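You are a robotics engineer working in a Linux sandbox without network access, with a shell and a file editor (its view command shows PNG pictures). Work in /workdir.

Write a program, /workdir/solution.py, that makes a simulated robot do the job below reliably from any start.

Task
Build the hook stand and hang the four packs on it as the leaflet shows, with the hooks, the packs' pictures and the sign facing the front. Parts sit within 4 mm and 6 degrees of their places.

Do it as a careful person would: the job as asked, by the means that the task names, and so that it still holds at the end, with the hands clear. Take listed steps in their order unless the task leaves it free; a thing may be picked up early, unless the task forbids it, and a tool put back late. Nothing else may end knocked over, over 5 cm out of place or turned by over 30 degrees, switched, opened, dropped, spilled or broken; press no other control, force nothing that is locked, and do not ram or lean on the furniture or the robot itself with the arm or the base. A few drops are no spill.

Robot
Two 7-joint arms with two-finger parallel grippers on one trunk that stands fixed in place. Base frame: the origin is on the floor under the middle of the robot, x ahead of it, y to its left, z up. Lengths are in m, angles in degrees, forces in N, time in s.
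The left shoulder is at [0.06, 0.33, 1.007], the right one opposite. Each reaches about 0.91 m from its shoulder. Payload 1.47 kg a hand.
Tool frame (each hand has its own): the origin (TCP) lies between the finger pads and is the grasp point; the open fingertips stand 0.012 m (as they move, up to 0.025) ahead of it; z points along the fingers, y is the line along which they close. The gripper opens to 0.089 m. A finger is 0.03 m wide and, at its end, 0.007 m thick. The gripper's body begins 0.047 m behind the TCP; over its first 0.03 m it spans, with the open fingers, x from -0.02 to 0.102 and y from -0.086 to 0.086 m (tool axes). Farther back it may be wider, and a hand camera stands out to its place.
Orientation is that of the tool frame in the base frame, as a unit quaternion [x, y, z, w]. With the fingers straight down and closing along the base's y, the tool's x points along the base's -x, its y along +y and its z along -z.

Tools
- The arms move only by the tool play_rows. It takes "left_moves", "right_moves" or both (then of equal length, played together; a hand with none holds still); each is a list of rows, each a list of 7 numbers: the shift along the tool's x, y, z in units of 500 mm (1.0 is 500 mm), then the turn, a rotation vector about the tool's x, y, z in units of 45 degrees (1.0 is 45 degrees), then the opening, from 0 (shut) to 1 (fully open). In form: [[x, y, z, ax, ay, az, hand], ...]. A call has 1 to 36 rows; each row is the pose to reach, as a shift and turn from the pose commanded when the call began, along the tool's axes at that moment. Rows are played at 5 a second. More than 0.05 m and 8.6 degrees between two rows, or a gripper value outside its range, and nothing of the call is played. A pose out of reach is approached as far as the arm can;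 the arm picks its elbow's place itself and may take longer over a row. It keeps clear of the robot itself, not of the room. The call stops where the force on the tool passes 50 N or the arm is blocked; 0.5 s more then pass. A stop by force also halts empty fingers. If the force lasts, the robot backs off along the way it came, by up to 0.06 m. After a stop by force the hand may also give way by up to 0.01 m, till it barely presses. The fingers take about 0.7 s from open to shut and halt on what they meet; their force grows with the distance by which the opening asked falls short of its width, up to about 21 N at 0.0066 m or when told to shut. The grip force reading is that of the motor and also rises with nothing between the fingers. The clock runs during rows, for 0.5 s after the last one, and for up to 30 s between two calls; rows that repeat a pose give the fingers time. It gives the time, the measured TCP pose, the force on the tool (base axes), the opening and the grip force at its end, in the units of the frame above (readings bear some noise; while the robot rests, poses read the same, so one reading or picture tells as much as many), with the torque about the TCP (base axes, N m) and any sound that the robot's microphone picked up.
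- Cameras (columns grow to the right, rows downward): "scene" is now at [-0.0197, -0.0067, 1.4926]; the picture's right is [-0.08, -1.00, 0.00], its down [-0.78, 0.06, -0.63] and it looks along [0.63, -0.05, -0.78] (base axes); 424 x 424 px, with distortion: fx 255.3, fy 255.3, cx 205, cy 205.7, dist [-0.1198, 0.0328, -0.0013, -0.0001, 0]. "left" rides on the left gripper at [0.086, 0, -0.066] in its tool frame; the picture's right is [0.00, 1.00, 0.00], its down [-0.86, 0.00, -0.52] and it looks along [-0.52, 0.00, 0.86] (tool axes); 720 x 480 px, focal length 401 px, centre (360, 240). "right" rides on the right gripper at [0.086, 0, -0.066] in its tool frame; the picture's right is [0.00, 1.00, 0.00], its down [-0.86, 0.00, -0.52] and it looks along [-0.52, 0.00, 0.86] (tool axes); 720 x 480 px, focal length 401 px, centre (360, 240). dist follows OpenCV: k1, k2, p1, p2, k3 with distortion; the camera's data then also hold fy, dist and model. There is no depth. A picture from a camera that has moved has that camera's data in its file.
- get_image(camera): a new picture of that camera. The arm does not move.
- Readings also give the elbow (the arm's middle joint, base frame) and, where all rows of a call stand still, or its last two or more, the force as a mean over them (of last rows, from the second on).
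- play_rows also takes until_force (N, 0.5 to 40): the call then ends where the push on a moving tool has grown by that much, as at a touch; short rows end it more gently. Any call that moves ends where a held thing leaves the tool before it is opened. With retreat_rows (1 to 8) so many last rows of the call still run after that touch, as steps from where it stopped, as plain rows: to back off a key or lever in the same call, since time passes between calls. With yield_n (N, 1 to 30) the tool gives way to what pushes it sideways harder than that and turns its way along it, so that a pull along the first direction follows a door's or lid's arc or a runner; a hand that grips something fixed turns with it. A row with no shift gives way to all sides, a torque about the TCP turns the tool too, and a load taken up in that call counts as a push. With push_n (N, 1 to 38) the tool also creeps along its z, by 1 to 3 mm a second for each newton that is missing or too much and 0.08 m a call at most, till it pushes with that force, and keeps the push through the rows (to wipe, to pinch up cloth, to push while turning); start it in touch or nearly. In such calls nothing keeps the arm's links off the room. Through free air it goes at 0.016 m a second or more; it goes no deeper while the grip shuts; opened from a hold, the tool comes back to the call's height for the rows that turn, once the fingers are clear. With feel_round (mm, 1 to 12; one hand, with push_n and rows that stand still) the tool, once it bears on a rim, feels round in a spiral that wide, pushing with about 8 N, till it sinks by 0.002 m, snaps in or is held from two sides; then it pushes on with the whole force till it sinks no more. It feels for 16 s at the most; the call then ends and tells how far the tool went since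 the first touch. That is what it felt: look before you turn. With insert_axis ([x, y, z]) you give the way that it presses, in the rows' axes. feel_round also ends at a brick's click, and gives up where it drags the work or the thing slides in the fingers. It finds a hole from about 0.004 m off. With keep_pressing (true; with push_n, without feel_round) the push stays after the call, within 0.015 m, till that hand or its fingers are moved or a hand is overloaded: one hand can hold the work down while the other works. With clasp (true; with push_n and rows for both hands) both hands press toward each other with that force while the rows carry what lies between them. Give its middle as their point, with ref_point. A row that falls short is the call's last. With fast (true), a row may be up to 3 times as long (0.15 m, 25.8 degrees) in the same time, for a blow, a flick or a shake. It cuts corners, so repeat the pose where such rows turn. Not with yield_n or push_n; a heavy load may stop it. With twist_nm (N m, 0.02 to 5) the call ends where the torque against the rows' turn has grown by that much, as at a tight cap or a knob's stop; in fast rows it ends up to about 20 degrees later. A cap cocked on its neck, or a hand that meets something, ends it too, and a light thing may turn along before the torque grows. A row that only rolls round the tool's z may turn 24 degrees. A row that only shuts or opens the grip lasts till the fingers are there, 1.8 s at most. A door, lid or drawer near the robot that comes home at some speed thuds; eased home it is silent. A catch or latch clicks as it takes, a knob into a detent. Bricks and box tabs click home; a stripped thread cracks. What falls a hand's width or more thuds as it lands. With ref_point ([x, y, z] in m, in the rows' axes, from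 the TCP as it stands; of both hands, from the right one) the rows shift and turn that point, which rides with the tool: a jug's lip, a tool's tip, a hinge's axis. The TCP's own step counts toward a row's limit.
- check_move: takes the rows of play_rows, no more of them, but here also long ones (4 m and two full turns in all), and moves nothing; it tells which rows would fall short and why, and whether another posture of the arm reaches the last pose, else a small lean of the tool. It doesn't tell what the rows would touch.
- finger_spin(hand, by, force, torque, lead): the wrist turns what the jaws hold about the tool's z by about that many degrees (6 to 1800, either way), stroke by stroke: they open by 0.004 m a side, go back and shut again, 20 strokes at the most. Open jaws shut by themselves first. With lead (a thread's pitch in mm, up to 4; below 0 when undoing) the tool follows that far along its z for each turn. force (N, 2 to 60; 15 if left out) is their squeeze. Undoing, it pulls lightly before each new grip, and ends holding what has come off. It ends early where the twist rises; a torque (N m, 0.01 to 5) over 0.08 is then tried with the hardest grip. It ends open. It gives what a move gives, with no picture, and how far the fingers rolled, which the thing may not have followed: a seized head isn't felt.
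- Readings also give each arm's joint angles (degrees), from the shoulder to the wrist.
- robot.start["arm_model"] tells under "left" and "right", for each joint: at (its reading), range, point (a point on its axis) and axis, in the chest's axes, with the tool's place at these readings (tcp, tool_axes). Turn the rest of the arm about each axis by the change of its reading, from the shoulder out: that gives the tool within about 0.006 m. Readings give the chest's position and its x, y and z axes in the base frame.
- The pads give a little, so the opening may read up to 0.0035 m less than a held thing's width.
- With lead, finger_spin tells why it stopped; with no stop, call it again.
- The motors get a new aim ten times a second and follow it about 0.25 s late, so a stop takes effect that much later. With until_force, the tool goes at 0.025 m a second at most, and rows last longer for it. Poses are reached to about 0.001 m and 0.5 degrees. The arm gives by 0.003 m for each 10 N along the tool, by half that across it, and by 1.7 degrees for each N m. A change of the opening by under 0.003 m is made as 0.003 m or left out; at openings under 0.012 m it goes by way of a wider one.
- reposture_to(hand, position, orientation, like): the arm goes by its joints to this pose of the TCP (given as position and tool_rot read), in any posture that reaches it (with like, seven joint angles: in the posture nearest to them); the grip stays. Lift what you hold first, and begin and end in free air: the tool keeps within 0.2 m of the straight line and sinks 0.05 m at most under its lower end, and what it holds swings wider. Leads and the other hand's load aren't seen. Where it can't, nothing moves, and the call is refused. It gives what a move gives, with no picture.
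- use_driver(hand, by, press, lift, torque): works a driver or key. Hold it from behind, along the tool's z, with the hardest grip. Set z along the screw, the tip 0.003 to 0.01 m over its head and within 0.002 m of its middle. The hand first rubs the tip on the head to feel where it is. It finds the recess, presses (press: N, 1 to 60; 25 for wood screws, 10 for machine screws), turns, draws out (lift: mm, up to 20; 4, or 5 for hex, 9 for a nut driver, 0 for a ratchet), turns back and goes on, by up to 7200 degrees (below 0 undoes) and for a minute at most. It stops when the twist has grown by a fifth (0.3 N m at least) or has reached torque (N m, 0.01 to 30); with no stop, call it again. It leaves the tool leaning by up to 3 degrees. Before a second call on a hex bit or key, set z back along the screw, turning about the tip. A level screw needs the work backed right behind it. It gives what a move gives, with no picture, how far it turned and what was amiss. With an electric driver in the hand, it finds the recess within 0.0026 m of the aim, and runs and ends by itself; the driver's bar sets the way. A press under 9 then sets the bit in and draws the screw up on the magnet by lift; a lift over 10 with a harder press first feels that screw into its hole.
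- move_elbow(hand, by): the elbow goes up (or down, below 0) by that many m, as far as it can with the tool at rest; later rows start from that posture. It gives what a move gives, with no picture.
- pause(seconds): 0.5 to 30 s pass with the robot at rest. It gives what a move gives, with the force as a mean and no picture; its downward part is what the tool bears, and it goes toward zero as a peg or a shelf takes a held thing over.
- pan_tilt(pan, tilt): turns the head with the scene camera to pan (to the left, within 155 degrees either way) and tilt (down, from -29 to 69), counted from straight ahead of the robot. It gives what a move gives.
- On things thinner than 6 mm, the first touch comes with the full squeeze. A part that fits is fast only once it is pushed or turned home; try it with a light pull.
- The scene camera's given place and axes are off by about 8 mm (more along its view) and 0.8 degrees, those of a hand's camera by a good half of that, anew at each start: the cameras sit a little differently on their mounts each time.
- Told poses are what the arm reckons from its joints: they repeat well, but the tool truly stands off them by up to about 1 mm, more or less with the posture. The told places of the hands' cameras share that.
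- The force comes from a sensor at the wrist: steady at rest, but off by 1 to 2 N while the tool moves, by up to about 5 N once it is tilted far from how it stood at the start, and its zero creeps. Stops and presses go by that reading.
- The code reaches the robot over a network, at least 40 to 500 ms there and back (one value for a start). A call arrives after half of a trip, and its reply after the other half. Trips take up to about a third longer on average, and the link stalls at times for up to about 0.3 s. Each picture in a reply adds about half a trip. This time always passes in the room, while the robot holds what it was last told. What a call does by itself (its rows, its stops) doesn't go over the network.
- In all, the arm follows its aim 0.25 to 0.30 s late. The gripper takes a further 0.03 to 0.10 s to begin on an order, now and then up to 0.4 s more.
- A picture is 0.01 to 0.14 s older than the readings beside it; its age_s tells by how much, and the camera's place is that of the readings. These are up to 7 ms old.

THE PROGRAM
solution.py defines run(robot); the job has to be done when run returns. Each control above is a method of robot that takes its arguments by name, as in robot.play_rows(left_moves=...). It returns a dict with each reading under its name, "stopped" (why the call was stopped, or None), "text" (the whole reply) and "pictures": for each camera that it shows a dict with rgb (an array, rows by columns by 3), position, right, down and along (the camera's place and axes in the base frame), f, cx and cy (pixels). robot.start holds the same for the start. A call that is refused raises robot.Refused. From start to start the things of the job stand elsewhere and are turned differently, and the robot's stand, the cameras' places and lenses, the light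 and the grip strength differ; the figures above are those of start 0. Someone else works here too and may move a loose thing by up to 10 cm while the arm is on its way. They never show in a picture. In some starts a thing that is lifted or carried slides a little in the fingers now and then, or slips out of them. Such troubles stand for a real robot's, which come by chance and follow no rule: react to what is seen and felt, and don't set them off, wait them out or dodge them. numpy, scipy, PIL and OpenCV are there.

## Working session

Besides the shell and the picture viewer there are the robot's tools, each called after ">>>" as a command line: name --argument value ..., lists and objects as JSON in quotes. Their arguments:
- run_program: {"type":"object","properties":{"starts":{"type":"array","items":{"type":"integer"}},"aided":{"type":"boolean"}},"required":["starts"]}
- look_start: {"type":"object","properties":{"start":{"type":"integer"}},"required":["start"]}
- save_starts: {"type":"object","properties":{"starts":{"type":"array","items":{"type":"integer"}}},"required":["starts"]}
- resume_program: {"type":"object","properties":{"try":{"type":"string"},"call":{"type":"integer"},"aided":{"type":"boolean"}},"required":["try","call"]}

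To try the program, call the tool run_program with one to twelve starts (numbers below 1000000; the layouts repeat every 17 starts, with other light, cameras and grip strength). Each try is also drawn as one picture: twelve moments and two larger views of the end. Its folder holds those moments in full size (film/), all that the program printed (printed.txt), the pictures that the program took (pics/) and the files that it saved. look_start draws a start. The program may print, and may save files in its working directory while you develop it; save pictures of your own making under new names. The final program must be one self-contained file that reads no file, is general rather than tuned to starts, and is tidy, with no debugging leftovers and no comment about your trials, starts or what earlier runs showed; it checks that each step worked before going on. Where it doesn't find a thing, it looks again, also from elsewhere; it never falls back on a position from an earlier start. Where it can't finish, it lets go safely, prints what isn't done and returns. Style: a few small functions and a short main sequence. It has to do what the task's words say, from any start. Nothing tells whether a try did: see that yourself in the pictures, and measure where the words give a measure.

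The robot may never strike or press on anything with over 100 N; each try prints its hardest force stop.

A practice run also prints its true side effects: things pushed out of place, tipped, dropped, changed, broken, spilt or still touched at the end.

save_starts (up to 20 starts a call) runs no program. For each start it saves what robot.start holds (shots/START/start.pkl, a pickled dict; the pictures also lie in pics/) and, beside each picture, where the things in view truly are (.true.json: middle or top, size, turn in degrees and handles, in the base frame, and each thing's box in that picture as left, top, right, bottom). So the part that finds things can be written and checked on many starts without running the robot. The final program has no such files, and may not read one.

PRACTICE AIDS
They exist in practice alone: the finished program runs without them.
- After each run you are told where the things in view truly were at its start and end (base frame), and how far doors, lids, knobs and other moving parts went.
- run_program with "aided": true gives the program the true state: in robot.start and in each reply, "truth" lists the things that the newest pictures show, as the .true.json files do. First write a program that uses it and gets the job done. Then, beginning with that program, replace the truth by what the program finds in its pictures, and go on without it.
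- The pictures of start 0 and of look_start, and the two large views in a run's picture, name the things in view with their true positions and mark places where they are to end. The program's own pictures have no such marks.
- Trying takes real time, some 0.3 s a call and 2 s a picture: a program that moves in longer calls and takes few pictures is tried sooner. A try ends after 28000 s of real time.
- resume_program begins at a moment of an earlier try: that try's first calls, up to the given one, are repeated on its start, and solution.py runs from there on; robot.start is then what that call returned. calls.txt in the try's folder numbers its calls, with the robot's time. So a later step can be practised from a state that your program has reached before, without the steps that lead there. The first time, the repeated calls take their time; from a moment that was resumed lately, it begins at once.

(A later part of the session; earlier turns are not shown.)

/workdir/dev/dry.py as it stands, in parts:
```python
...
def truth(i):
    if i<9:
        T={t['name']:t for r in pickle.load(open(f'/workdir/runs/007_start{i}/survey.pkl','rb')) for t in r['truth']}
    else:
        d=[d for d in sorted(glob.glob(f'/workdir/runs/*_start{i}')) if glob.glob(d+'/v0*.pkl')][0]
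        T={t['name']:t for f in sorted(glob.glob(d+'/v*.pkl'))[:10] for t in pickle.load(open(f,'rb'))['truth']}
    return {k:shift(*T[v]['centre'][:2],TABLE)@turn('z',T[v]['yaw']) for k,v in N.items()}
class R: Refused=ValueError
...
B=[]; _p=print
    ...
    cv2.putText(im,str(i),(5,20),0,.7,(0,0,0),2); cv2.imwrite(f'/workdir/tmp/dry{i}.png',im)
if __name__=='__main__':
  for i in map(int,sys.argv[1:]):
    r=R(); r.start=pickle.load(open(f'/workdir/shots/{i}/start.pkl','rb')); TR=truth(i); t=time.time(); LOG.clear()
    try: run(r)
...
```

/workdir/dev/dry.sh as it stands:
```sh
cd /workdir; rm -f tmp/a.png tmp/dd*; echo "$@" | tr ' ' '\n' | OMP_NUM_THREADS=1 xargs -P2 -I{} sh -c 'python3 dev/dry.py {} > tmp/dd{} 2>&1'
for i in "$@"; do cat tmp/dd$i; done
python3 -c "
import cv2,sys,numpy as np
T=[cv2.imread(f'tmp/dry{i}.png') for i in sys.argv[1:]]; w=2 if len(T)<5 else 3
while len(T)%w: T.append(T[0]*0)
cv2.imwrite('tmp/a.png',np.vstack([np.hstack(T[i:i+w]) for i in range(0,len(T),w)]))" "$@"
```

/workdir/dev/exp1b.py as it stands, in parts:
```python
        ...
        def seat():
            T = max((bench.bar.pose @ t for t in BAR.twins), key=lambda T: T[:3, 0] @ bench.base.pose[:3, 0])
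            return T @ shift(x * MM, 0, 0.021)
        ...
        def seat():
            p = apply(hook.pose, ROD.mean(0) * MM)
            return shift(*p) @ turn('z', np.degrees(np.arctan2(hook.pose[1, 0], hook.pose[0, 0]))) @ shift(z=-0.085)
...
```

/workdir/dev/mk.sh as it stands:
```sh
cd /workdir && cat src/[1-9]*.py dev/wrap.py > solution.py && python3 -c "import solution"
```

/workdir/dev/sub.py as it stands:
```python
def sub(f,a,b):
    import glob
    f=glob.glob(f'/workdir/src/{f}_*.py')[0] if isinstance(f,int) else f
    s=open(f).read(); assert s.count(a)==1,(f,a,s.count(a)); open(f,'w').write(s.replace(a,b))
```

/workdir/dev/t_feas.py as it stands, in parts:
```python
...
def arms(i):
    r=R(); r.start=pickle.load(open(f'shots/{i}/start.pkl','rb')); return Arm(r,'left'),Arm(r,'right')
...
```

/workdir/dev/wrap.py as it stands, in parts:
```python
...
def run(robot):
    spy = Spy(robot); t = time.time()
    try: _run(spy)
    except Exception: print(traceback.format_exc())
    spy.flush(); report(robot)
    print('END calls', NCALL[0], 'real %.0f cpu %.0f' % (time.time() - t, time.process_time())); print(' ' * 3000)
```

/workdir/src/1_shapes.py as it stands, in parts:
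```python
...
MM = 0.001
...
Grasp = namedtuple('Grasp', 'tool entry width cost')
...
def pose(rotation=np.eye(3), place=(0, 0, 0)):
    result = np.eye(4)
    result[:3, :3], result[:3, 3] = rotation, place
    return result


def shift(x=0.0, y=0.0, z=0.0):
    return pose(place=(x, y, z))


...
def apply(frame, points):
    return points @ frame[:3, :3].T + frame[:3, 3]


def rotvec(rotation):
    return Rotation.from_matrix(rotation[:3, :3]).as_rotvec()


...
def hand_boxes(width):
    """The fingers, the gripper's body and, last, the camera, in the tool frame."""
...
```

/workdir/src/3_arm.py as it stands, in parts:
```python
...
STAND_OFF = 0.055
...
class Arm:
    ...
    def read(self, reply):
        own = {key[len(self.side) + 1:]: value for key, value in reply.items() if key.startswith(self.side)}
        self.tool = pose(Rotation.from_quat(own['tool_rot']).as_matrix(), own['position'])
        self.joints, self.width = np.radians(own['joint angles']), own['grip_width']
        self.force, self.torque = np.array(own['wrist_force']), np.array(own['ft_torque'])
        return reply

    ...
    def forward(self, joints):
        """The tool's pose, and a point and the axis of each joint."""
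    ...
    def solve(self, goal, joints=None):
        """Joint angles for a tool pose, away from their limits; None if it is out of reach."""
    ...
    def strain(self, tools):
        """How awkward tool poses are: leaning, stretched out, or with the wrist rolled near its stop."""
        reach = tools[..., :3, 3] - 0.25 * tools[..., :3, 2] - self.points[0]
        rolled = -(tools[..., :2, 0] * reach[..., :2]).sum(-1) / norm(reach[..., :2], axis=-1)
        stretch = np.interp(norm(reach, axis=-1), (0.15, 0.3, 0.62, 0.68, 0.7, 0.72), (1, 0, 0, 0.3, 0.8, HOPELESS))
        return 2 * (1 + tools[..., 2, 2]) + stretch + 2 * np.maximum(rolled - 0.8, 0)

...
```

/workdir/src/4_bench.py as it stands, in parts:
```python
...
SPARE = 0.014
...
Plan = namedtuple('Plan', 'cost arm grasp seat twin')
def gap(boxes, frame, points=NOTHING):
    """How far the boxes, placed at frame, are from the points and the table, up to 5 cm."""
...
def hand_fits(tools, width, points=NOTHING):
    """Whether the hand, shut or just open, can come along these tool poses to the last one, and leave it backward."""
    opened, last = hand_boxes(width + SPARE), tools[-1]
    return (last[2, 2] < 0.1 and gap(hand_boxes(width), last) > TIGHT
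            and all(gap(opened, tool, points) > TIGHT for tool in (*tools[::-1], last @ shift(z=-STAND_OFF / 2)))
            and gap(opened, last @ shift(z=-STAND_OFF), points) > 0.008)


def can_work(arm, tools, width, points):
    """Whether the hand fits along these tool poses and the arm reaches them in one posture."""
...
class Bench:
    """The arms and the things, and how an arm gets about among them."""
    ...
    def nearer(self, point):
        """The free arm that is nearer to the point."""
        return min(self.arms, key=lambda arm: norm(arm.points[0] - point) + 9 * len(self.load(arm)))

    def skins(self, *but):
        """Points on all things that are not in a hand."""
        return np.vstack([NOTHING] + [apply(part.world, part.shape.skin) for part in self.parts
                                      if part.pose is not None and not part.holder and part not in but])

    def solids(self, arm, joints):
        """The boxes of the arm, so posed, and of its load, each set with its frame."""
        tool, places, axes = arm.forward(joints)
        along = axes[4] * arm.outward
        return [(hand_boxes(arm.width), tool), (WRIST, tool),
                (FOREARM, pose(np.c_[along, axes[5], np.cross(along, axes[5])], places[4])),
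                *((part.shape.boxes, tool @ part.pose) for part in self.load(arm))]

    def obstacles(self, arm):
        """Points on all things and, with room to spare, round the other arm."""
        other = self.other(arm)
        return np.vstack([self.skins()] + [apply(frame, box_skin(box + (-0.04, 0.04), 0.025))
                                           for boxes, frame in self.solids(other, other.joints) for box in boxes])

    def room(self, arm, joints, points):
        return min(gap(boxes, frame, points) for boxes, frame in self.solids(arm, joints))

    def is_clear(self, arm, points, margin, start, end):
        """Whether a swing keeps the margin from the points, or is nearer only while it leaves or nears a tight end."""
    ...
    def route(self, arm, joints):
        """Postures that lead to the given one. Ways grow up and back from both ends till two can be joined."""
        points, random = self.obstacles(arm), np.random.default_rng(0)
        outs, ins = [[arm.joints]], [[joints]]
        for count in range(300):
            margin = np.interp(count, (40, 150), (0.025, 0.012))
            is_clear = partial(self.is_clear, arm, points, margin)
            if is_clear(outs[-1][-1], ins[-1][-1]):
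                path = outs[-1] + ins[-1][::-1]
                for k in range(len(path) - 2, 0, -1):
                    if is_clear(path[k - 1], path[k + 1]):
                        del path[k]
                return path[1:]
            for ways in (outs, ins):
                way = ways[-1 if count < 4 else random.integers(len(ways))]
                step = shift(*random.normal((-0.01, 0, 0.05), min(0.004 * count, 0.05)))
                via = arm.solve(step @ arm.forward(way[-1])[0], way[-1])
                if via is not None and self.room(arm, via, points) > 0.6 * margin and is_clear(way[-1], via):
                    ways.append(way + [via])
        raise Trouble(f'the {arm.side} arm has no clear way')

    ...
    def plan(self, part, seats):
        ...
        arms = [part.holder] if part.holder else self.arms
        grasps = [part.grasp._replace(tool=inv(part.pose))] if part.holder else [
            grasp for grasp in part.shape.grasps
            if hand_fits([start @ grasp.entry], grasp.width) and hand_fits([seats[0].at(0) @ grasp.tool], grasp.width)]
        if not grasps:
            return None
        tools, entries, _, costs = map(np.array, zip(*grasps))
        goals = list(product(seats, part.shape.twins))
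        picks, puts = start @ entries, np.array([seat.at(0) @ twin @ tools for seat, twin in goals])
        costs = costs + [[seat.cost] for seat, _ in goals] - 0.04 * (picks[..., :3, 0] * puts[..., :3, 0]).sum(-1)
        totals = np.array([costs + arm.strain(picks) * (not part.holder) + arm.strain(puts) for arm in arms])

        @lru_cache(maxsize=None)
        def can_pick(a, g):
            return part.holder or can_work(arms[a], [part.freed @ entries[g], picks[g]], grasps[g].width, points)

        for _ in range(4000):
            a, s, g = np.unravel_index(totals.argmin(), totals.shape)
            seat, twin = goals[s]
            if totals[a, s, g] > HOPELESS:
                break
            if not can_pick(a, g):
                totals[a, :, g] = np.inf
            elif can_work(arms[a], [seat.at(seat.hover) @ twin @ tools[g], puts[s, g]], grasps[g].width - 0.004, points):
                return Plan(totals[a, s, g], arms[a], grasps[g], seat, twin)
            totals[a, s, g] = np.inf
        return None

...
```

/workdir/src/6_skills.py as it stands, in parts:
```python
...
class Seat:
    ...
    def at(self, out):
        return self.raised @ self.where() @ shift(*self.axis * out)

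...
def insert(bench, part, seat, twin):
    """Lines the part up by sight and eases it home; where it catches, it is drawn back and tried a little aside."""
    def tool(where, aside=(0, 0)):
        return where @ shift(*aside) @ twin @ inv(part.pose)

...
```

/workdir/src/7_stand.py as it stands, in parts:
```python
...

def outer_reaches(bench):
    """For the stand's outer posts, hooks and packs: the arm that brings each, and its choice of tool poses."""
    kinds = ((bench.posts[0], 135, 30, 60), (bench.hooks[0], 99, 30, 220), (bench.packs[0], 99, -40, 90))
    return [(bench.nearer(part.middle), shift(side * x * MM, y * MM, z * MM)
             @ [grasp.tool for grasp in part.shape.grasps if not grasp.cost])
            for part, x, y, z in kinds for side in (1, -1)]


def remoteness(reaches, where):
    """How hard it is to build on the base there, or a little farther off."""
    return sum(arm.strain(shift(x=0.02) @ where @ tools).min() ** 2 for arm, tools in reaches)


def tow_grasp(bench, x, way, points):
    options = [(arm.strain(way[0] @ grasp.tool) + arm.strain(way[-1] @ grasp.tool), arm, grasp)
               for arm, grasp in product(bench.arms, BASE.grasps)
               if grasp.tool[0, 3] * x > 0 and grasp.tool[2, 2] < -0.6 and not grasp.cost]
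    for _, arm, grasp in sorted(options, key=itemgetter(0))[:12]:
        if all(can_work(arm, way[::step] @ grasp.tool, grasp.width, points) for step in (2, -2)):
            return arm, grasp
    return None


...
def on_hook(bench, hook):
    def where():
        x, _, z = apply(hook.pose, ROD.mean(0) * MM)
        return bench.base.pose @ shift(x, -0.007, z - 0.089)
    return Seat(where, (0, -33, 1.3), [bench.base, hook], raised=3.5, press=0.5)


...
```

View /workdir/tmp/a.png

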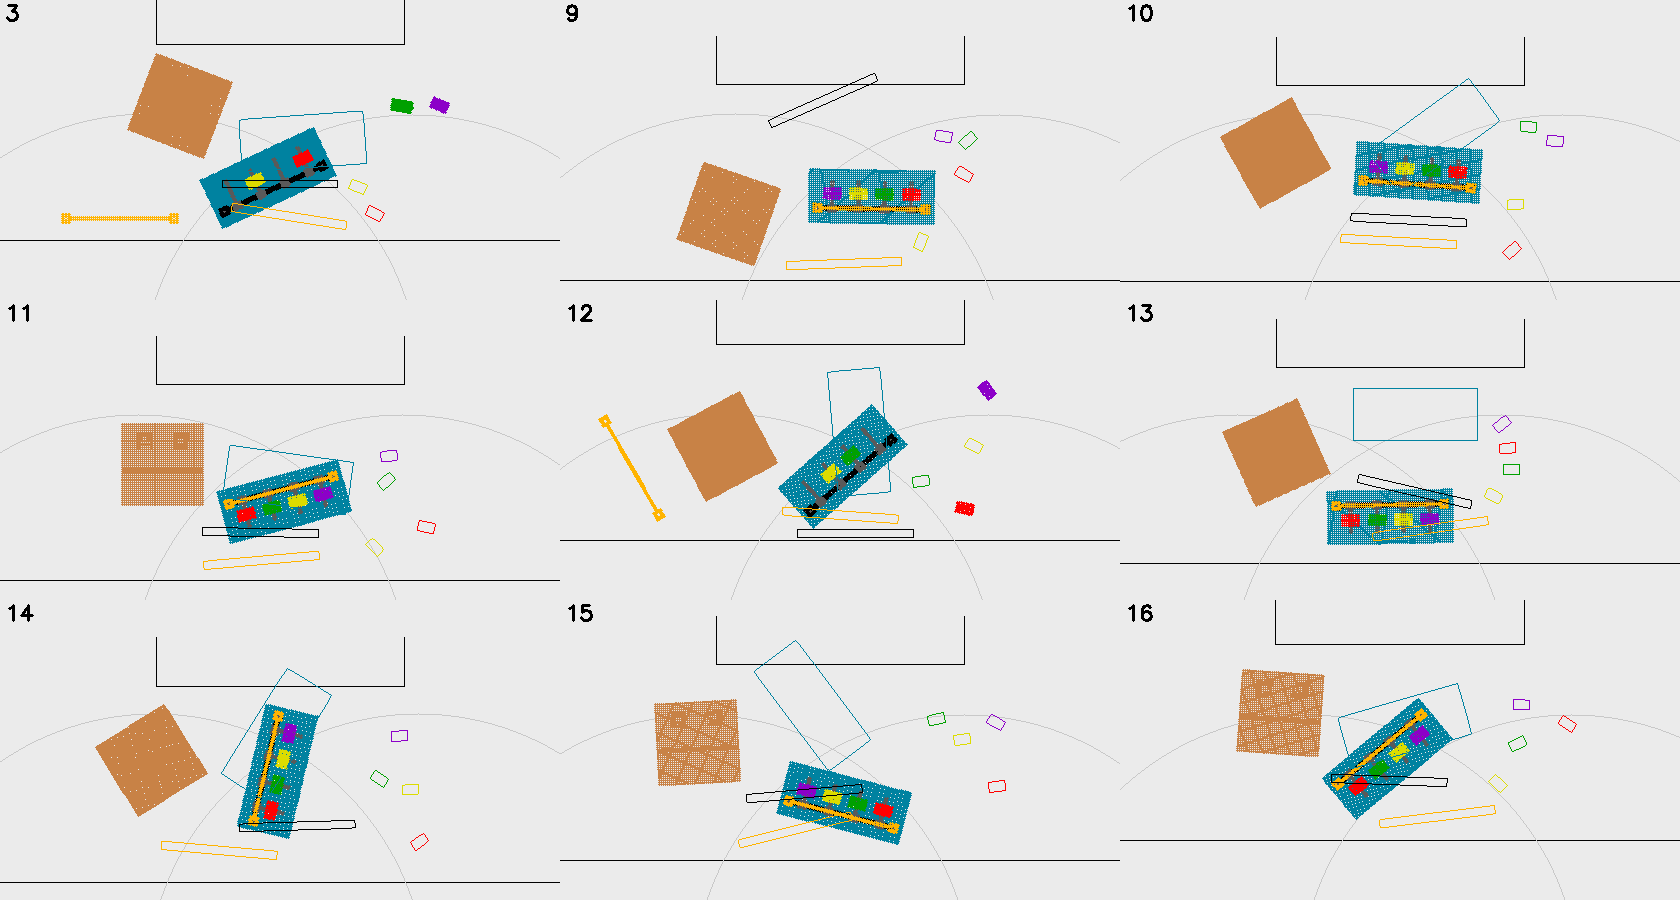

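```bash
cd /workdir && cat > tmp/d1.py <<'EOF'
import sys; sys.argv=[sys.argv[0]]+sys.argv[1:]
i=int(sys.argv[1])
exec(open('/workdir/dev/dry.py').read().split("if __name__")[0])
r=R(); r.start=pickle.load(open(f'/workdir/shots/{i}/start.pkl','rb')); TR=truth(i)
try: run(r)
except Exception as e: _p(repr(e))
b=B[0]
pickle.dump(dict(parts=[(p.name,p.pose,p.holder and p.holder.side,p.support and p.support.name,p.grasp and tuple(p.grasp)) for p in b.parts],arms=[(a.joints,a.tool,a.width,a.opening) for a in b.arms]),open(f'/workdir/tmp/state{i}.pkl','wb'))
EOF
(OMP_NUM_THREADS=1 python3 tmp/d1.py 3 & OMP_NUM_THREADS=1 python3 tmp/d1.py 12; wait)
cat > dev/st.py <<'EOF'
exec(open('/workdir/dev/dry.py').read().split("if __name__")[0])
def load(i):
    r=R(); r.start=pickle.load(open(f'/workdir/shots/{i}/start.pkl','rb')); b=Bench(r); D=pickle.load(open(f'/workdir/tmp/state{i}.pkl','rb'))
    A={a.side:a for a in b.arms}; P={p.name:p for p in b.parts}
    for n,T,h,s,g in D['parts']: P[n].pose,P[n].holder,P[n].support,P[n].grasp=T,A.get(h),P.get(s),g and Grasp(*g)
    for a,(q,T,w,o) in zip(b.arms,D['arms']): a.joints,a.tool,a.aim,a.width,a.opening=q,T,T,w,o
    return b
print=_p
EOF
cat > tmp/d2.py <<'EOF'
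exec(open('/workdir/dev/st.py').read())
b=load(12); p=b.packs[0]; seat=on_hook(b,[h for h in b.hooks if abs(h.pose[0,3]+.099)<.01][0]); pts=b.skins(p)
print(p.name,seat.at(0)[:3,3]*1000,seat.at(seat.hover)[:3,3]*1000,b.leaflet.pose[:3,3]*1000)
for a in b.arms:
  for g in sorted([g for g in p.shape.grasps if not g.cost],key=lambda g:a.strain(seat.at(0)@g.tool))[:8]:
    T=[seat.at(seat.hover)@g.tool,seat.at(0)@g.tool]
    print(a.side,'%.2f'%a.strain(T[1]),T[1][:3,2]*100,T[1][:3,0]*100,hand_fits(T,g.width-.004,pts),[None if (q:=a.solve(t)) is None else np.degrees(q) for t in (T[1]@shift(z=-STAND_OFF),*T)])
EOF
python3 tmp/d2.py
```

```text
NOWAY [ -16.   57.   33.   53.  -20.   74. -162.] [31. 53.  0. 48.  0. 80.  6.] [ 759. -310.  872.] [653.  27. 909.] [[39, 50, 50, 48], [18, 50, 50, 16]]
ValueError('Stopped: Trying again: the right arm has no clear way.. Not done: green pack, purple pack, sign.')
ValueError('Stopped: Trying again: no grasp takes the red pack toward its place.. Not done: red pack, purple pack, sign.')
red pack [680. -36. 824.] [723.   2. 827.] [1035.   40.  740.]
left 1.09 [ 48.  43. -77.] [57. 51. 64.] False [array([ 46.,  50.,  -0.,  54., -41.,  77.,  98.]), array([ 37.,  55.,  -0.,  53., -42.,  69.,  94.]), array([ 42.,  53.,  -0.,  57., -42.,  71.,  99.])]
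left 1.09 [ 48.  43. -77.] [-57. -51. -64.] False [array([ 46.,  50.,  -0.,  54., -41.,  77., -82.]), array([ 37.,  55.,  -0.,  53., -42.,  69., -86.]), array([ 42.,  53.,  -0.,  57., -42.,  71., -81.])]
left 1.17 [ 37.  33. -87.] [65. 57. 50.] False [array([ 42.,  51.,  -0.,  49., -31.,  78.,  90.]), array([ 35.,  57.,  -0.,  46., -31.,  72.,  85.]), array([ 40.,  53.,  -0.,  53., -31.,  71.,  91.])]
left 1.17 [ 37.  33. -87.] [-65. -57. -50.] False [array([ 42.,  51.,  -0.,  49., -31.,  78., -90.]), array([ 35.,  57.,  -0.,  46., -31.,  72., -95.]), array([ 40.,  53.,  -0.,  53., -31.,  72., -89.])]
left 1.20 [ 57.  51. -64.] [48. 43. 77.] False [array([ 49.,  52.,  -0.,  57., -51.,  78., 105.]), array([ 40.,  55.,  -0.,  57., -54.,  70., 102.]), array([ 45.,  54.,  -0.,  59., -53.,  73., 106.])]
left 1.20 [ 57.  51. -64.] [-48. -43. -77.] False [array([ 49.,  52.,  -0.,  57., -51.,  78., -75.]), array([ 40.,  55.,  -0.,  57., -54.,  70., -78.]), array([ 45.,  54.,  -0.,  59., -53.,  73., -74.])]
left 1.43 [ 65.  57. -50.] [37. 33. 87.] False [array([ 52.,  54.,  -0.,  58., -61.,  82., 111.]), array([ 42.,  57.,  -0.,  58., -64.,  73., 109.]), array([ 47.,  56.,  -0.,  60., -63.,  77., 112.])]
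left 1.43 [ 65.  57. -50.] [-37. -33. -87.] False [array([ 52.,  54.,  -0.,  58., -61.,  82., -69.]), array([ 42.,  57.,  -0.,  58., -64.,  73., -71.]), array([ 47.,  56.,  -0.,  60., -63.,  77., -68.])]
right 0.12 [ 26.  23. -94.] [70. 62. 34.] False [array([ 23.,  25.,  -0.,  92.,   9.,  45., -24.]), array([ 25.,  44.,  -0.,  70.,   8.,  47., -21.]), array([ 24.,  32.,  -0.,  90.,   9.,  39., -24.])]
right 0.23 [ 13.  12. -98.] [74. 65. 17.] False [array([ 24.,  34.,   0.,  73.,   3.,  63., -19.]), array([ 26.,  56.,   0.,  44.,   3.,  70., -17.]), array([ 25.,  39.,   0.,  75.,   3.,  57., -19.])]
right 0.27 [ 37.  33. -87.] [65. 57. 50.] False [array([ 23.,  19.,  -0., 105.,  20.,  28., -34.]), array([ 25.,  38.,   0.,  84.,  16.,  30., -29.]), array([ 24.,  28.,   0., 101.,  22.,  24., -35.])]
right 0.30 [ 37.  33. -87.] [-65. -57. -50.] False [array([ 23.,  19.,  -0., 105.,  20.,  28., 146.]), array([ 25.,  38.,   0.,  84.,  16.,  30., 151.]), array([ 24.,  28.,   0., 101.,  21.,  24., 145.])]
right 0.30 [ 26.  23. -94.] [-70. -62. -34.] False [array([ 23.,  25.,  -0.,  92.,   9.,  45., 156.]), array([ 27.,  44.,  -3.,  70.,  10.,  48., 158.]), array([ 24.,  32.,   0.,  90.,   9.,  39., 156.])]
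right 0.47 [ 48.  43. -77.] [57. 51. 64.] False [array([ 25.,  17.,   0., 114.,  45.,  15., -57.]), array([ 27.,  36.,   0.,  93.,  37.,  16., -48.]), array([ 27.,  27.,   0., 106.,  50.,  13., -61.])]
right 0.47 [ 48.  43. -77.] [-57. -51. -64.] False [array([ 25.,  17.,   0., 114.,  45.,  15., 123.]), array([ 27.,  36.,   0.,  93.,  37.,  16., 132.]), array([ 27.,  27.,   0., 106.,  50.,  13., 119.])]
right 0.51 [ 13.  12. -98.] [-74. -65. -17.] False [array([ 29.,  35.,  -7.,  73.,   8.,  63., 159.]), array([ 31.,  57., -12.,  44.,  14.,  70., 160.]), array([ 29.,  39.,  -7.,  75.,   9.,  57., 159.])]
```

```bash
cd /workdir && cat > tmp/d2.py <<'EOF'
exec(open('/workdir/dev/st.py').read())
b=load(12); p=b.packs[0]; seat=on_hook(b,[h for h in b.hooks if abs(h.pose[0,3]+.099)<.01][0]); pts=b.skins(p)
np.set_printoptions(precision=1)
for q in b.parts: 
    if q.support: print(q.name,q.pose[:3,3]*1000,np.degrees(rotvec(q.pose)))
a=b.arms[1]
for g in sorted([g for g in p.shape.grasps if not g.cost],key=lambda g:a.strain(seat.at(0)@g.tool))[:12]:
    T=[seat.at(seat.hover)@g.tool,seat.at(0)@g.tool]; op=hand_boxes(g.width-.004+SPARE)
    print('%.2f'%a.strain(T[1]),g.tool[:3,2]*100,g.tool[1,0]>0,[min((round(gap(op,t,apply(q.world,q.shape.skin))*1000,1),q.name) for q in b.parts if q is not p) for t in (*T,T[1]@shift(z=-STAND_OFF/2),T[1]@shift(z=-STAND_OFF))])
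EOF
python3 tmp/d2.py | sed 's/np.float64//g'
```

```text
post 1 [135.  30.   6.] [ -0.  -0. 180.]
post 2 [-135.   30.    6.] [-0. -0. 90.]
cross bar [ -0.  30. 166.] [  -0.   -0. -180.]
hook 1 [-99.  30. 185.] [2.7 0.  0. ]
hook 2 [-33.  30. 185.] [2.7 0.  0. ]
hook 3 [ 33.  30. 185.] [2.7 0.  0. ]
hook 4 [ 99.  30. 185.] [2.7 0.  0. ]
yellow pack [33.  -7.  80.4] [-0.  0. -0.]
green pack [-33.   -7.   80.4] [-0.  0.  0.]
0.12 [ -0.  -34.2 -94. ] False [((12.4), 'post 2'), ((-5.9), 'post 2'), ((-2.4), 'post 2'), ((-2.4), 'post 2')]
0.23 [ -0.  -17.4 -98.5] False [((14.0), 'hook 2'), ((-0.4), 'post 2'), ((6.6), 'cross bar'), ((6.6), 'cross bar')]
0.27 [ -0.  -50.  -86.6] False [((8.5), 'hook 2'), ((-12.9), 'post 2'), ((-6.0), 'post 2'), ((-6.2), 'post 2')]
0.30 [ -0.  -50.  -86.6] True [((-3.3), 'hook 1'), ((-12.9), 'post 2'), ((-6.0), 'post 2'), ((-6.2), 'post 2')]
0.30 [ -0.  -34.2 -94. ] True [((6.3), 'cross bar'), ((-5.9), 'post 2'), ((-2.4), 'post 2'), ((-2.4), 'post 2')]
0.47 [ -0.  -64.3 -76.6] False [((1.2), 'cross bar'), ((-13.8), 'post 2'), ((-6.2), 'post 2'), ((-6.2), 'post 2')]
0.47 [ -0.  -64.3 -76.6] True [((-0.7), 'hook 1'), ((-13.8), 'post 2'), ((-6.2), 'post 2'), ((-6.2), 'post 2')]
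0.51 [ -0.  -17.4 -98.5] True [((14.0), 'hook 2'), ((-0.4), 'post 2'), ((6.6), 'cross bar'), ((6.6), 'cross bar')]
0.71 [ -0.  -76.6 -64.3] False [((-8.3), 'post 2'), ((-14.5), 'cross bar'), ((-6.2), 'post 2'), ((-6.2), 'post 2')]
0.71 [ -0.  -76.6 -64.3] True [((-8.3), 'post 2'), ((-14.5), 'cross bar'), ((-6.2), 'post 2'), ((-6.2), 'post 2')]
1.00 [ -0.  -86.6 -50. ] False [((-11.2), 'cross bar'), ((-14.6), 'cross bar'), ((-6.2), 'post 2'), ((-3.8), 'cross bar')]
1.00 [ -0.  -86.6 -50. ] True [((-11.2), 'cross bar'), ((-14.6), 'cross bar'), ((-6.2), 'post 2'), ((-3.8), 'cross bar')]
```

```bash
cd /workdir && cat > tmp/d2.py <<'EOF'
exec(open('/workdir/dev/st.py').read())
b=load(3); a=b.arms[1]; p=b.load(a)[0]; seat=on_hook(b,b.hooks[1]); P=b.obstacles(a)
T=seat.at(seat.hover)@inv(p.pose); q=a.solve(T); print(T[:3,3]*1000,np.degrees(q))
for d in [(0,0,0),(0,0,.02),(0,0,.04),(0,0,.06),(0,0,.08),(0,0,.1),(0,0,.12),(0,0,.14),(-.02,0,.12),(-.02,0,.14)]:
    v=a.solve(shift(*d)@T,q); print(d,None if v is None else (np.degrees(v),[round(gap(*s,P)*1000) for s in b.solids(a,v)]))
for d in [(0,0,0),(0,0,.04),(0,0,.08),(-.05,0,.12),(-.1,0,.14)]:
    v=a.solve(shift(*d)@a.tool,a.joints); print(d,None if v is None else (np.degrees(v),[round(gap(*s,P)*1000) for s in b.solids(a,v)]))
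EOF
python3 tmp/d2.py | sed 's/np.float64//g'
```

```text
[653.  27. 909.] [31. 53.  0. 48.  0. 80.  6.]
(0, 0, 0) (array([31., 53.,  0., 48.,  0., 80.,  6.]), [18, 50, 50, 16])
(0, 0, 0.02) (array([31., 54.,  0., 43.,  0., 83.,  6.]), [18, 50, 50, 15])
(0, 0, 0.04) (array([31., 56., -0., 36.,  0., 88.,  6.]), [18, 50, 50, 15])
(0, 0, 0.06) None
(0, 0, 0.08) None
(0, 0, 0.1) None
(0, 0, 0.12) None
(0, 0, 0.14) None
(-0.02, 0, 0.12) None
(-0.02, 0, 0.14) None
(0, 0, 0) (array([ -16.,   57.,   33.,   53.,  -20.,   74., -162.]), [39, 50, 50, 48])
(0, 0, 0.04) (array([ -15.,   57.,   33.,   47.,  -20.,   80., -163.]), [50, 50, 50, 50])
(0, 0, 0.08) (array([ -11.,   59.,   32.,   35.,  -19.,   88., -164.]), [50, 50, 50, 50])
(-0.05, 0, 0.12) (array([ -20.,   40.,   32.,   62.,  -12.,   80., -163.]), [50, 50, 50, 50])
(-0.1, 0, 0.14) (array([ -27.,   27.,   35.,   79.,   -8.,   76., -164.]), [50, 50, 50, 50])
```

```bash
cd /workdir && cat > tmp/e.py <<'EOF'
import sys; sys.path.insert(0,'/workdir/dev')
from sub import sub
sub(4,'''                way = ways[-1 if count < 4 else random.integers(len(ways))]
                step = shift(*random.normal((-0.01, 0, 0.05), min(0.004 * count, 0.05)))
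                via = arm.solve(step @ arm.forward(way[-1])[0], way[-1])
                if via is not None and self.room(arm, via, points) > 0.6 * margin and is_clear(way[-1], via):
                    ways.append(way + [via])
''','''                tools = np.array([arm.forward(way[-1])[0] for way in ways])
                toward = random.normal(tools[0, :3, 3] + (-0.05, 0, 0.25), min(0.02 * count, 0.3)) - tools[:, :3, 3]
                k = norm(toward, axis=1).argmin()
                via = arm.solve(shift(*0.05 * toward[k] / norm(toward[k])) @ tools[k], ways[k][-1])
                if via is not None and self.room(arm, via, points) > 0.6 * margin and is_clear(ways[k][-1], via):
                    ways.append(ways[k] + [via])
''')
sub(4,'''        picks, puts = start @ entries, np.array([seat.at(0) @ twin @ tools for seat, twin in goals])
''','''        picks, puts = start @ entries, np.array([seat.at(0) @ twin @ tools for seat, twin in goals])
        hovers = np.array([seat.at(seat.hover) @ twin @ tools for seat, twin in goals])
''')
sub(4,'''        totals = np.array([costs + arm.strain(picks) * (not part.holder) + arm.strain(puts) for arm in arms])
''','''        totals = np.array([costs + arm.strain(picks) * (not part.holder)
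                           + np.maximum(arm.strain(hovers), arm.strain(puts)) for arm in arms])
''')
sub(4,'''            seat, twin = goals[s]
''','')
sub(4,'''can_work(arms[a], [seat.at(seat.hover) @ twin @ tools[g], puts[s, g]], grasps[g].width - 0.004, points):
                return Plan(totals[a, s, g], arms[a], grasps[g], seat, twin)''','''can_work(arms[a], [hovers[s, g], puts[s, g]], grasps[g].width - 0.004, points):
                return Plan(totals[a, s, g], arms[a], grasps[g], *goals[s])''')
sub(7,'''(bench.packs[0], 99, -40, 90))''','''(bench.packs[0], 99, -55, 90))''')
sub(7,'''if not grasp.cost])
            for part, x''','''if not grasp.cost and grasp.tool[1, 2] * part.shape.hangs > -0.1])
            for part, x''')
EOF
python3 tmp/e.py && sh dev/mk.sh && time sh dev/dry.sh 3 12 10 0
```

```text
3  TOW148.7 sign:r0@-0..... cros:l0@-0..... red:r0... yell:r0..... base:l0.. base:r0.. TOW0.5 post:l30.... post:l30........ cros:l10@-3......sss hook:l10..... hook:l20.... hook:l20.... hook:l20..... red:r0..... yell:r0.... gree:r10.... purp:r10.......... sign:r0@-0......sss.. 68s remote 0.544
12  TOW100.6 sign:l0@-0..... cros:r0@-0..... base:r40... base:l0.. TOW50.4 base:l30.. TOW49.8 post:l20.... post:l30... cros:r10@-3......sss hook:l2.... hook:l10.... hook:l10.... hook:l20..... yell:r10..... gree:l20........ red:l30....... purp:r16..... sign:l10@1......sss.. 74s remote 49.758
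10  TOW148.0 sign:l0@-0... cros:r0@-0..... base:r20... base:l10.. TOW0.1 post:l10.... post:l20.... cros:r0@-0......sss hook:l2.... hook:l2.... hook:l2.... hook:l10.... red:l0....... yell:r10...... purp:r0......... gree:r0............ sign:l0@-0.....sss.. 76s remote 0.128
0  TOW245.4 sign:r0@-0..... cros:r0@-0...... yell:r0...... gree:r0... base:r20.. base:r40.. base:l0..... TOW1.3 base:r0... TOW0.4 post:l10..... post:l20..... cros:r0@-0.......sss hook:l2.... hook:l10..... hook:l10...... hook:l10...... gree:r0..... yell:r0.... red:r0..... purp:r0........ sign:r0@-0.....sss.. 66s remote 0.385
real	2m28.230s
user	4m46.479s
sys	0m3.398s
```

```bash
cd /workdir && cat > tmp/e.py <<'EOF'
import sys; sys.path.insert(0,'/workdir/dev')
from sub import sub
s=open('/workdir/src/7_stand.py').read()
a=s.index('def outer_reaches'); b=s.index('def tow_grasp')
s=s[:a]+'''def outer_reaches(bench):
    """For the stand's outer posts, hooks and packs: each arm's cost of fetching it, and the choice of tool poses."""
    reaches = []
    for part, x, y, z, handover in ((bench.posts[0], 135, 30, 60, 3), (bench.hooks[0], 99, 30, 220, 3),
                                    (bench.packs[0], 99, -55, 90, 0.7)):
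        fetches = [(arm, handover * (arm is not bench.nearer(part.middle))) for arm in bench.arms]
        tools = [grasp.tool for grasp in part.shape.grasps
                 if not grasp.cost and not (part.shape.hangs and grasp.tool[1, 2] < -0.1)]
        reaches += [(fetches, shift(side * x * MM, y * MM, z * MM) @ tools) for side in (1, -1)]
    return reaches


def remoteness(reaches, where):
    """How hard it is to build on the base there, or a little farther off."""
    return sum(min(cost + arm.strain(shift(x=0.02) @ where @ tools).min() for arm, cost in fetches) ** 2
               for fetches, tools in reaches)


'''+s[b:]
open('/workdir/src/7_stand.py','w').write(s)
EOF
python3 tmp/e.py && sh dev/mk.sh && time sh dev/dry.sh 0 1 2 3 4 5 6 7 8 10 12 13
```

```text
0  TOW212.1 sign:r0@-0..... cros:r0@-0...... yell:r0...... gree:r0... base:r20.. base:r40.. base:l0..... TOW1.3 base:r0... TOW0.4 post:l10..... post:l20..... cros:r0@-0.......sss hook:l2.... hook:l10..... hook:l10...... hook:l10...... gree:r0..... yell:r0.... red:r0..... purp:r0........ sign:r0@-0.....sss.. 59s remote 0.385
1  TOW50.1 cros:l0@-66..... base:l0... TOW0.4 post:l10...... post:l30......... cros:l10@-3....sss hook:l2....... hook:l2..... hook:l10...... hook:l20.... red:l10.... purp:r20..... yell:r20..... gree:r20...... sign:l10@-1........sss.. 53s remote 0.415
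2  TOW60.7 cros:r0@-0..... base:l10.. base:r0.. TOW0.4 post:l20..... post:l30.... cros:r10@-3.......sss hook:l10..... hook:l10...... hook:l10...... hook:l10..... yell:r0...... purp:r0....... gree:r20..... red:r20........... sign:r10@1......sss.. 48s remote 0.404
3  TOW110.1 sign:r0@-0..... cros:l0@-0..... red:r0... yell:r0..... base:l0.. base:r0.. TOW0.5 post:l30.... post:l30........ cros:l10@-3......sss hook:l10..... hook:l20.... hook:l20.... hook:l20..... red:r0..... yell:r0.... gree:r10.... purp:r10.......... sign:r0@-0......sss.. 61s remote 0.544
4  TOW182.9 cros:r0@-0..... base:l10.. base:r10.... base:l0... TOW0.4 post:l0..... post:l20.... cros:r0@-0......sss hook:l2..... hook:l2..... hook:l10..... hook:r10...... red:r0.... yell:r10...... gree:r10...... purp:r0.......... sign:r0@-0......sss.. 52s remote 0.358
5  TOW206.9 sign:r0@-0..... cros:r0@-0...... base:r20... base:r20. TOW0.8 post:l30.... post:l30..... cros:r0@-0......sss hook:l2.... hook:l2...... hook:l10..... hook:l27..... yell:r10..... gree:r0....... red:r10.... purp:r10......... sign:r0@-0......sss.. 52s remote 0.788
6  TOW58.9 sign:r0@-0..... cros:r0@-0...... base:r20... TOW0.1 post:l10.... post:l10....... cros:r0@-0....sss hook:l2..... hook:l2...... hook:l2..... hook:l10..... red:r0.... yell:r0.... gree:r0...... purp:r0........ sign:r0@-0.....sss.. 54s remote 0.121
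7  TOW60.4 sign:r0@-0..... cros:r0@-0... base:l50..... base:r0... TOW0.0 post:l0..... post:l10.... cros:r0@-0.......sss hook:l2..... hook:l2...... hook:l2...... hook:l10...... yell:r0..... gree:r0....... purp:r10....... red:r10............ sign:r10@1....sss.. 56s remote 0.028
8  TOW196.2 sign:r0@-0..... cros:l10@3...... yell:r0... base:l10... base:l10. base:l0. TOW0.6 post:l0..... post:l10......... cros:l10@3......sss hook:l2....... hook:l2...... hook:l2...... hook:l2.... yell:l0...... red:r0...... gree:r10..... purp:r10.... purp:l0.......... sign:r20@-2....sss.. 83s remote 0.607
10  TOW100.4 cros:l8@-0.... base:r30... TOW0.7 post:l10.... post:l10........ cros:l0@-0.......sss hook:l2....... hook:l2..... hook:l2.... hook:l10..... red:r0...... yell:l10........ gree:r0..... purp:r0.... purp:l0........... sign:l0@-0.......sss.. 68s remote 0.716
12  TOW100.6 sign:l0@-0..... cros:r0@-0..... base:r40... base:l0.. TOW3.5 base:l30.. TOW2.1 post:l20..... post:l30... cros:r10@-69......sss hook:l2.... hook:l10.... hook:l10.... hook:l20...... gree:l20...... red:l30....... yell:l50....... purp:r16...... sign:l10@1......sss.. 80s remote 2.060
13  TOW109.9 sign:r0@-0..... cros:r0@-0...... base:r20... base:r30.. base:r0.. TOW0.8 base:l0.... TOW0.2 post:l10.... post:l20..... cros:r0@-0......sss hook:l2.... hook:l2..... hook:l10..... hook:l10..... gree:r0...... red:r0....... yell:r0....... purp:r10........... sign:r0@-0.......sss.. 56s remote 0.213
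real	6m22.329s
user	12m11.526s
sys	0m8.490s
```

View /workdir/tmp/a.png

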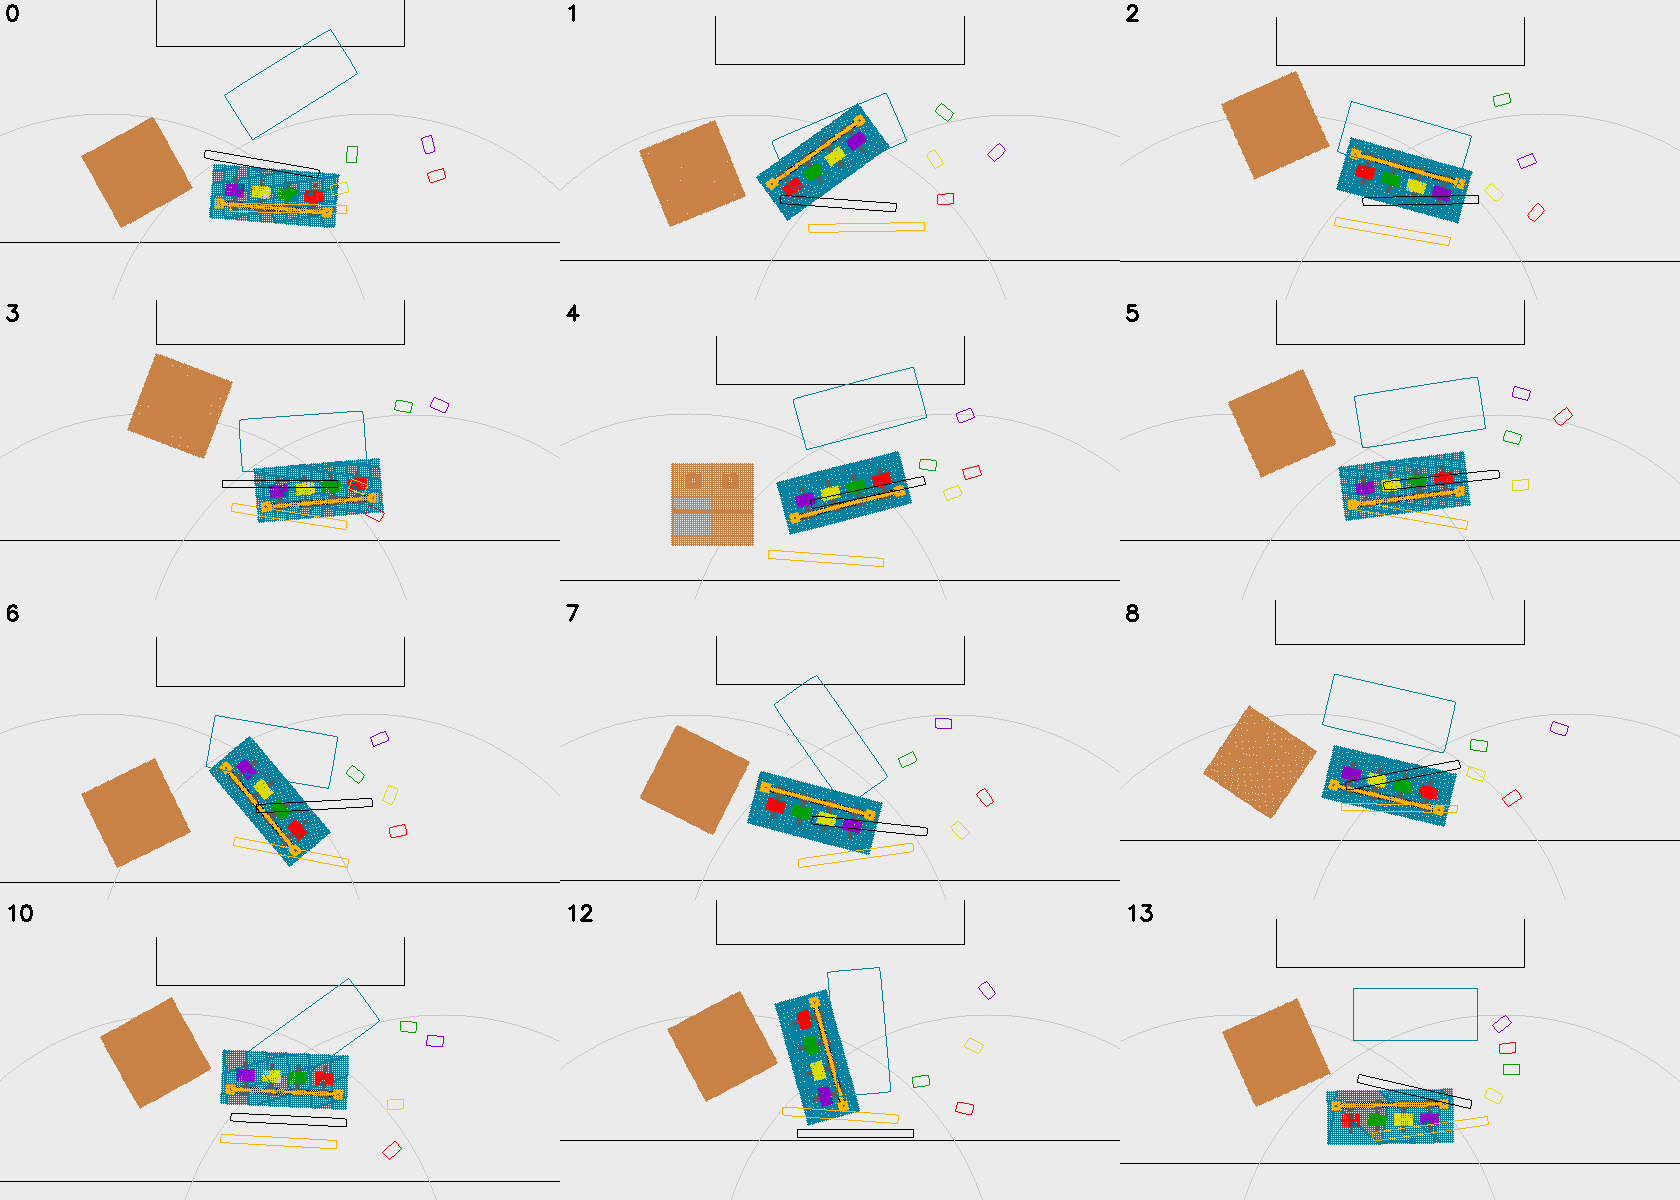

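>>> run_program --starts '[0,3,10,13]' --aided true

```text
start 0: the program ran to its end; ended at 568 s after 290 calls; force stops 0; side effects: none; picture: runs/020_start0/film.png
truly, at the start (base frame, m): stand base middle [0.814, -0.133, 0.765], turned 122.0 degrees; stand post middle [0.625, 0.32, 0.853], turned -61.0 degrees; stand post middle [0.668, 0.241, 0.853], turned -61.0 degrees; cross bar middle [0.615, -0.059, 0.753], turned 80.0 degrees; display hook middle [0.519, 0.294, 0.78], turned -61.0 degrees; display hook middle [0.542, 0.251, 0.78], turned -61.0 degrees; display hook middle [0.565, 0.209, 0.78], turned -61.0 degrees; display hook middle [0.588, 0.167, 0.78], turned -61.0 degrees; hair tie pack middle [0.586, -0.497, 0.788], turned -73.0 degrees; dental floss pack middle [0.639, -0.285, 0.788], turned 177.0 degrees; plaster pack middle [0.553, -0.254, 0.788], turned -78.0 degrees; lip balm pack middle [0.663, -0.476, 0.788], turned -167.0 degrees; offer sign middle [0.503, -0.126, 0.769], turned 89.0 degrees; parts board middle [0.594, 0.252, 0.765], turned -61.0 degrees
truly, at the end (base frame, m): stand base middle [0.548, -0.09, 0.765], turned 82.0 degrees; stand post middle [0.501, -0.22, 0.849], turned -98.0 degrees; stand post middle [0.536, 0.048, 0.849], turned -98.0 degrees; cross bar middle [0.722, -0.384, 0.753], turned 0.0 degrees; display hook middle [0.519, 0.294, 0.78], turned -61.0 degrees; display hook middle [0.542, 0.251, 0.78], turned -61.0 degrees; display hook middle [0.565, 0.209, 0.78], turned -61.0 degrees; hair tie pack middle [0.586, -0.497, 0.788], turned -73.0 degrees; dental floss pack middle [0.472, -0.304, 0.788], turned 180.0 degrees; plaster pack middle [0.598, -0.625, 0.788], turned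 0.0 degrees; lip balm pack middle [0.663, -0.476, 0.788], turned -167.0 degrees; offer sign middle [0.473, -0.506, 0.769], turned 90.0 degrees

start 3: the program ran to its end; ended at 891 s after 497 calls; force stops 0; side effects: none; picture: runs/020_start3/film.png
truly, at the start (base frame, m): stand base middle [0.671, -0.057, 0.765], turned 94.0 degrees; stand post middle [0.832, 0.27, 0.853], turned -111.0 degrees; stand post middle [0.8, 0.186, 0.853], turned -111.0 degrees; cross bar middle [0.565, 0.0, 0.753], turned -90.0 degrees; display hook middle [0.744, 0.333, 0.78], turned -111.0 degrees; display hook middle [0.727, 0.288, 0.78], turned -111.0 degrees; display hook middle [0.71, 0.243, 0.78], turned -111.0 degrees; display hook middle [0.693, 0.199, 0.78], turned -111.0 degrees; hair tie pack middle [0.491, -0.237, 0.788], turned 62.0 degrees; dental floss pack middle [0.759, -0.309, 0.788], turned -100.0 degrees; plaster pack middle [0.558, -0.195, 0.788], turned -110.0 degrees; offer sign middle [0.484, -0.023, 0.769], turned 81.0 degrees
truly, at the end (base frame, m): stand base middle [0.555, -0.089, 0.765], turned 98.0 degrees; stand post middle [0.544, -0.226, 0.849], turned -172.0 degrees; stand post middle [0.508, 0.041, 0.849], turned -82.0 degrees; cross bar middle [0.527, -0.092, 0.921], turned -82.0 degrees; display hook middle [0.544, 0.009, 0.919], turned 98.0 degrees; display hook middle [0.553, -0.056, 0.919], turned 98.0 degrees; display hook middle [0.562, -0.121, 0.919], turned 98.0 degrees; display hook middle [0.571, -0.187, 0.919], turned 98.0 degrees; hair tie pack middle [0.578, -0.186, 0.874], turned 98.0 degrees; dental floss pack middle [0.567, -0.12, 0.874], turned 98.0 degrees; plaster pack middle [0.561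, -0.054, 0.874], turned 98.0 degrees; lip balm pack middle [0.55, 0.01, 0.874], turned 97.0 degrees; offer sign middle [0.528, -0.091, 0.959], turned 98.0 degrees

start 10: the program ran to its end; ended at 765 s after 437 calls; force stops 0; side effects: none; picture: runs/020_start10/film.png
truly, at the start (base frame, m): stand base middle [0.684, -0.01, 0.765], turned 126.0 degrees; stand post middle [0.672, 0.454, 0.853], turned -61.0 degrees; stand post middle [0.716, 0.376, 0.853], turned -61.0 degrees; cross bar middle [0.475, 0.053, 0.753], turned -93.0 degrees; display hook middle [0.567, 0.427, 0.78], turned -61.0 degrees; display hook middle [0.591, 0.385, 0.78], turned -61.0 degrees; display hook middle [0.614, 0.343, 0.78], turned -61.0 degrees; display hook middle [0.638, 0.301, 0.78], turned -61.0 degrees; hair tie pack middle [0.399, -0.205, 0.788], turned -49.0 degrees; dental floss pack middle [0.708, -0.246, 0.788], turned -95.0 degrees; plaster pack middle [0.514, -0.214, 0.788], turned -86.0 degrees; lip balm pack middle [0.672, -0.313, 0.788], turned -94.0 degrees; offer sign middle [0.421, 0.078, 0.769], turned -93.0 degrees
truly, at the end (base frame, m): stand base middle [0.578, 0.042, 0.765], turned 87.0 degrees; stand post middle [0.541, -0.091, 0.849], turned -93.0 degrees; stand post middle [0.555, 0.178, 0.849], turned -93.0 degrees; cross bar middle [0.549, 0.044, 0.921], turned -93.0 degrees; display hook middle [0.585, 0.141, 0.919], turned 87.0 degrees; display hook middle [0.581, 0.074, 0.919], turned 87.0 degrees; display hook middle [0.578, 0.008, 0.919], turned 87.0 degrees; display hook middle [0.574, -0.057, 0.919], turned 87.0 degrees; hair tie pack middle [0.581, -0.057, 0.874], turned 87.0 degrees; dental floss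 pack middle [0.586, 0.007, 0.874], turned 87.0 degrees; plaster pack middle [0.587, 0.075, 0.874], turned 87.0 degrees; lip balm pack middle [0.592, 0.141, 0.874], turned 87.0 degrees; offer sign middle [0.55, 0.043, 0.959], turned 87.0 degrees

start 13: the program ran to its end; ended at 367 s after 188 calls; force stops 0; side effects: none; picture: runs/020_start13/film.png
truly, at the start (base frame, m): stand base middle [0.739, -0.115, 0.765], turned -90.0 degrees; stand post middle [0.679, 0.297, 0.853], turned -66.0 degrees; stand post middle [0.716, 0.215, 0.853], turned -66.0 degrees; cross bar middle [0.546, -0.114, 0.753], turned -103.0 degrees; display hook middle [0.572, 0.279, 0.78], turned -66.0 degrees; display hook middle [0.592, 0.235, 0.78], turned -66.0 degrees; display hook middle [0.611, 0.192, 0.78], turned -66.0 degrees; display hook middle [0.63, 0.148, 0.78], turned -66.0 degrees; hair tie pack middle [0.654, -0.346, 0.788], turned -85.0 degrees; dental floss pack middle [0.601, -0.355, 0.788], turned -90.0 degrees; plaster pack middle [0.535, -0.311, 0.788], turned -117.0 degrees; lip balm pack middle [0.715, -0.332, 0.788], turned -50.0 degrees; offer sign middle [0.453, -0.153, 0.769], turned -82.0 degrees; parts board middle [0.643, 0.232, 0.765], turned -66.0 degrees
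truly, at the end (base frame, m): stand base middle [0.503, -0.078, 0.765], turned -88.0 degrees; stand post middle [0.528, 0.058, 0.849], turned -88.0 degrees; stand post middle [0.539, -0.212, 0.849], turned -88.0 degrees; cross bar middle [0.544, -0.596, 0.753], turned -30.0 degrees; display hook middle [0.572, 0.279, 0.78], turned -66.0 degrees; display hook middle [0.592, 0.235, 0.78], turned -66.0 degrees; display hook middle [0.611, 0.192, 0.78], turned -66.0 degrees; display hook middle [0.63, 0.148, 0.78], turned -66.0 degrees; hair tie pack middle [0.654, -0.346, 0.788], turned -85.0 degrees; dental floss pack middle [0.601, -0.355, 0.788], turned -90.0 degrees; plaster pack middle [0.535, -0.311, 0.788], turned -117.0 degrees; lip balm pack middle [0.715, -0.332, 0.788], turned -50.0 degrees; offer sign middle [0.543, -0.476, 0.769], turned -30.0 degrees; leaflet middle [0.977, -0.077, 1.013], turned -90.0 degrees
```

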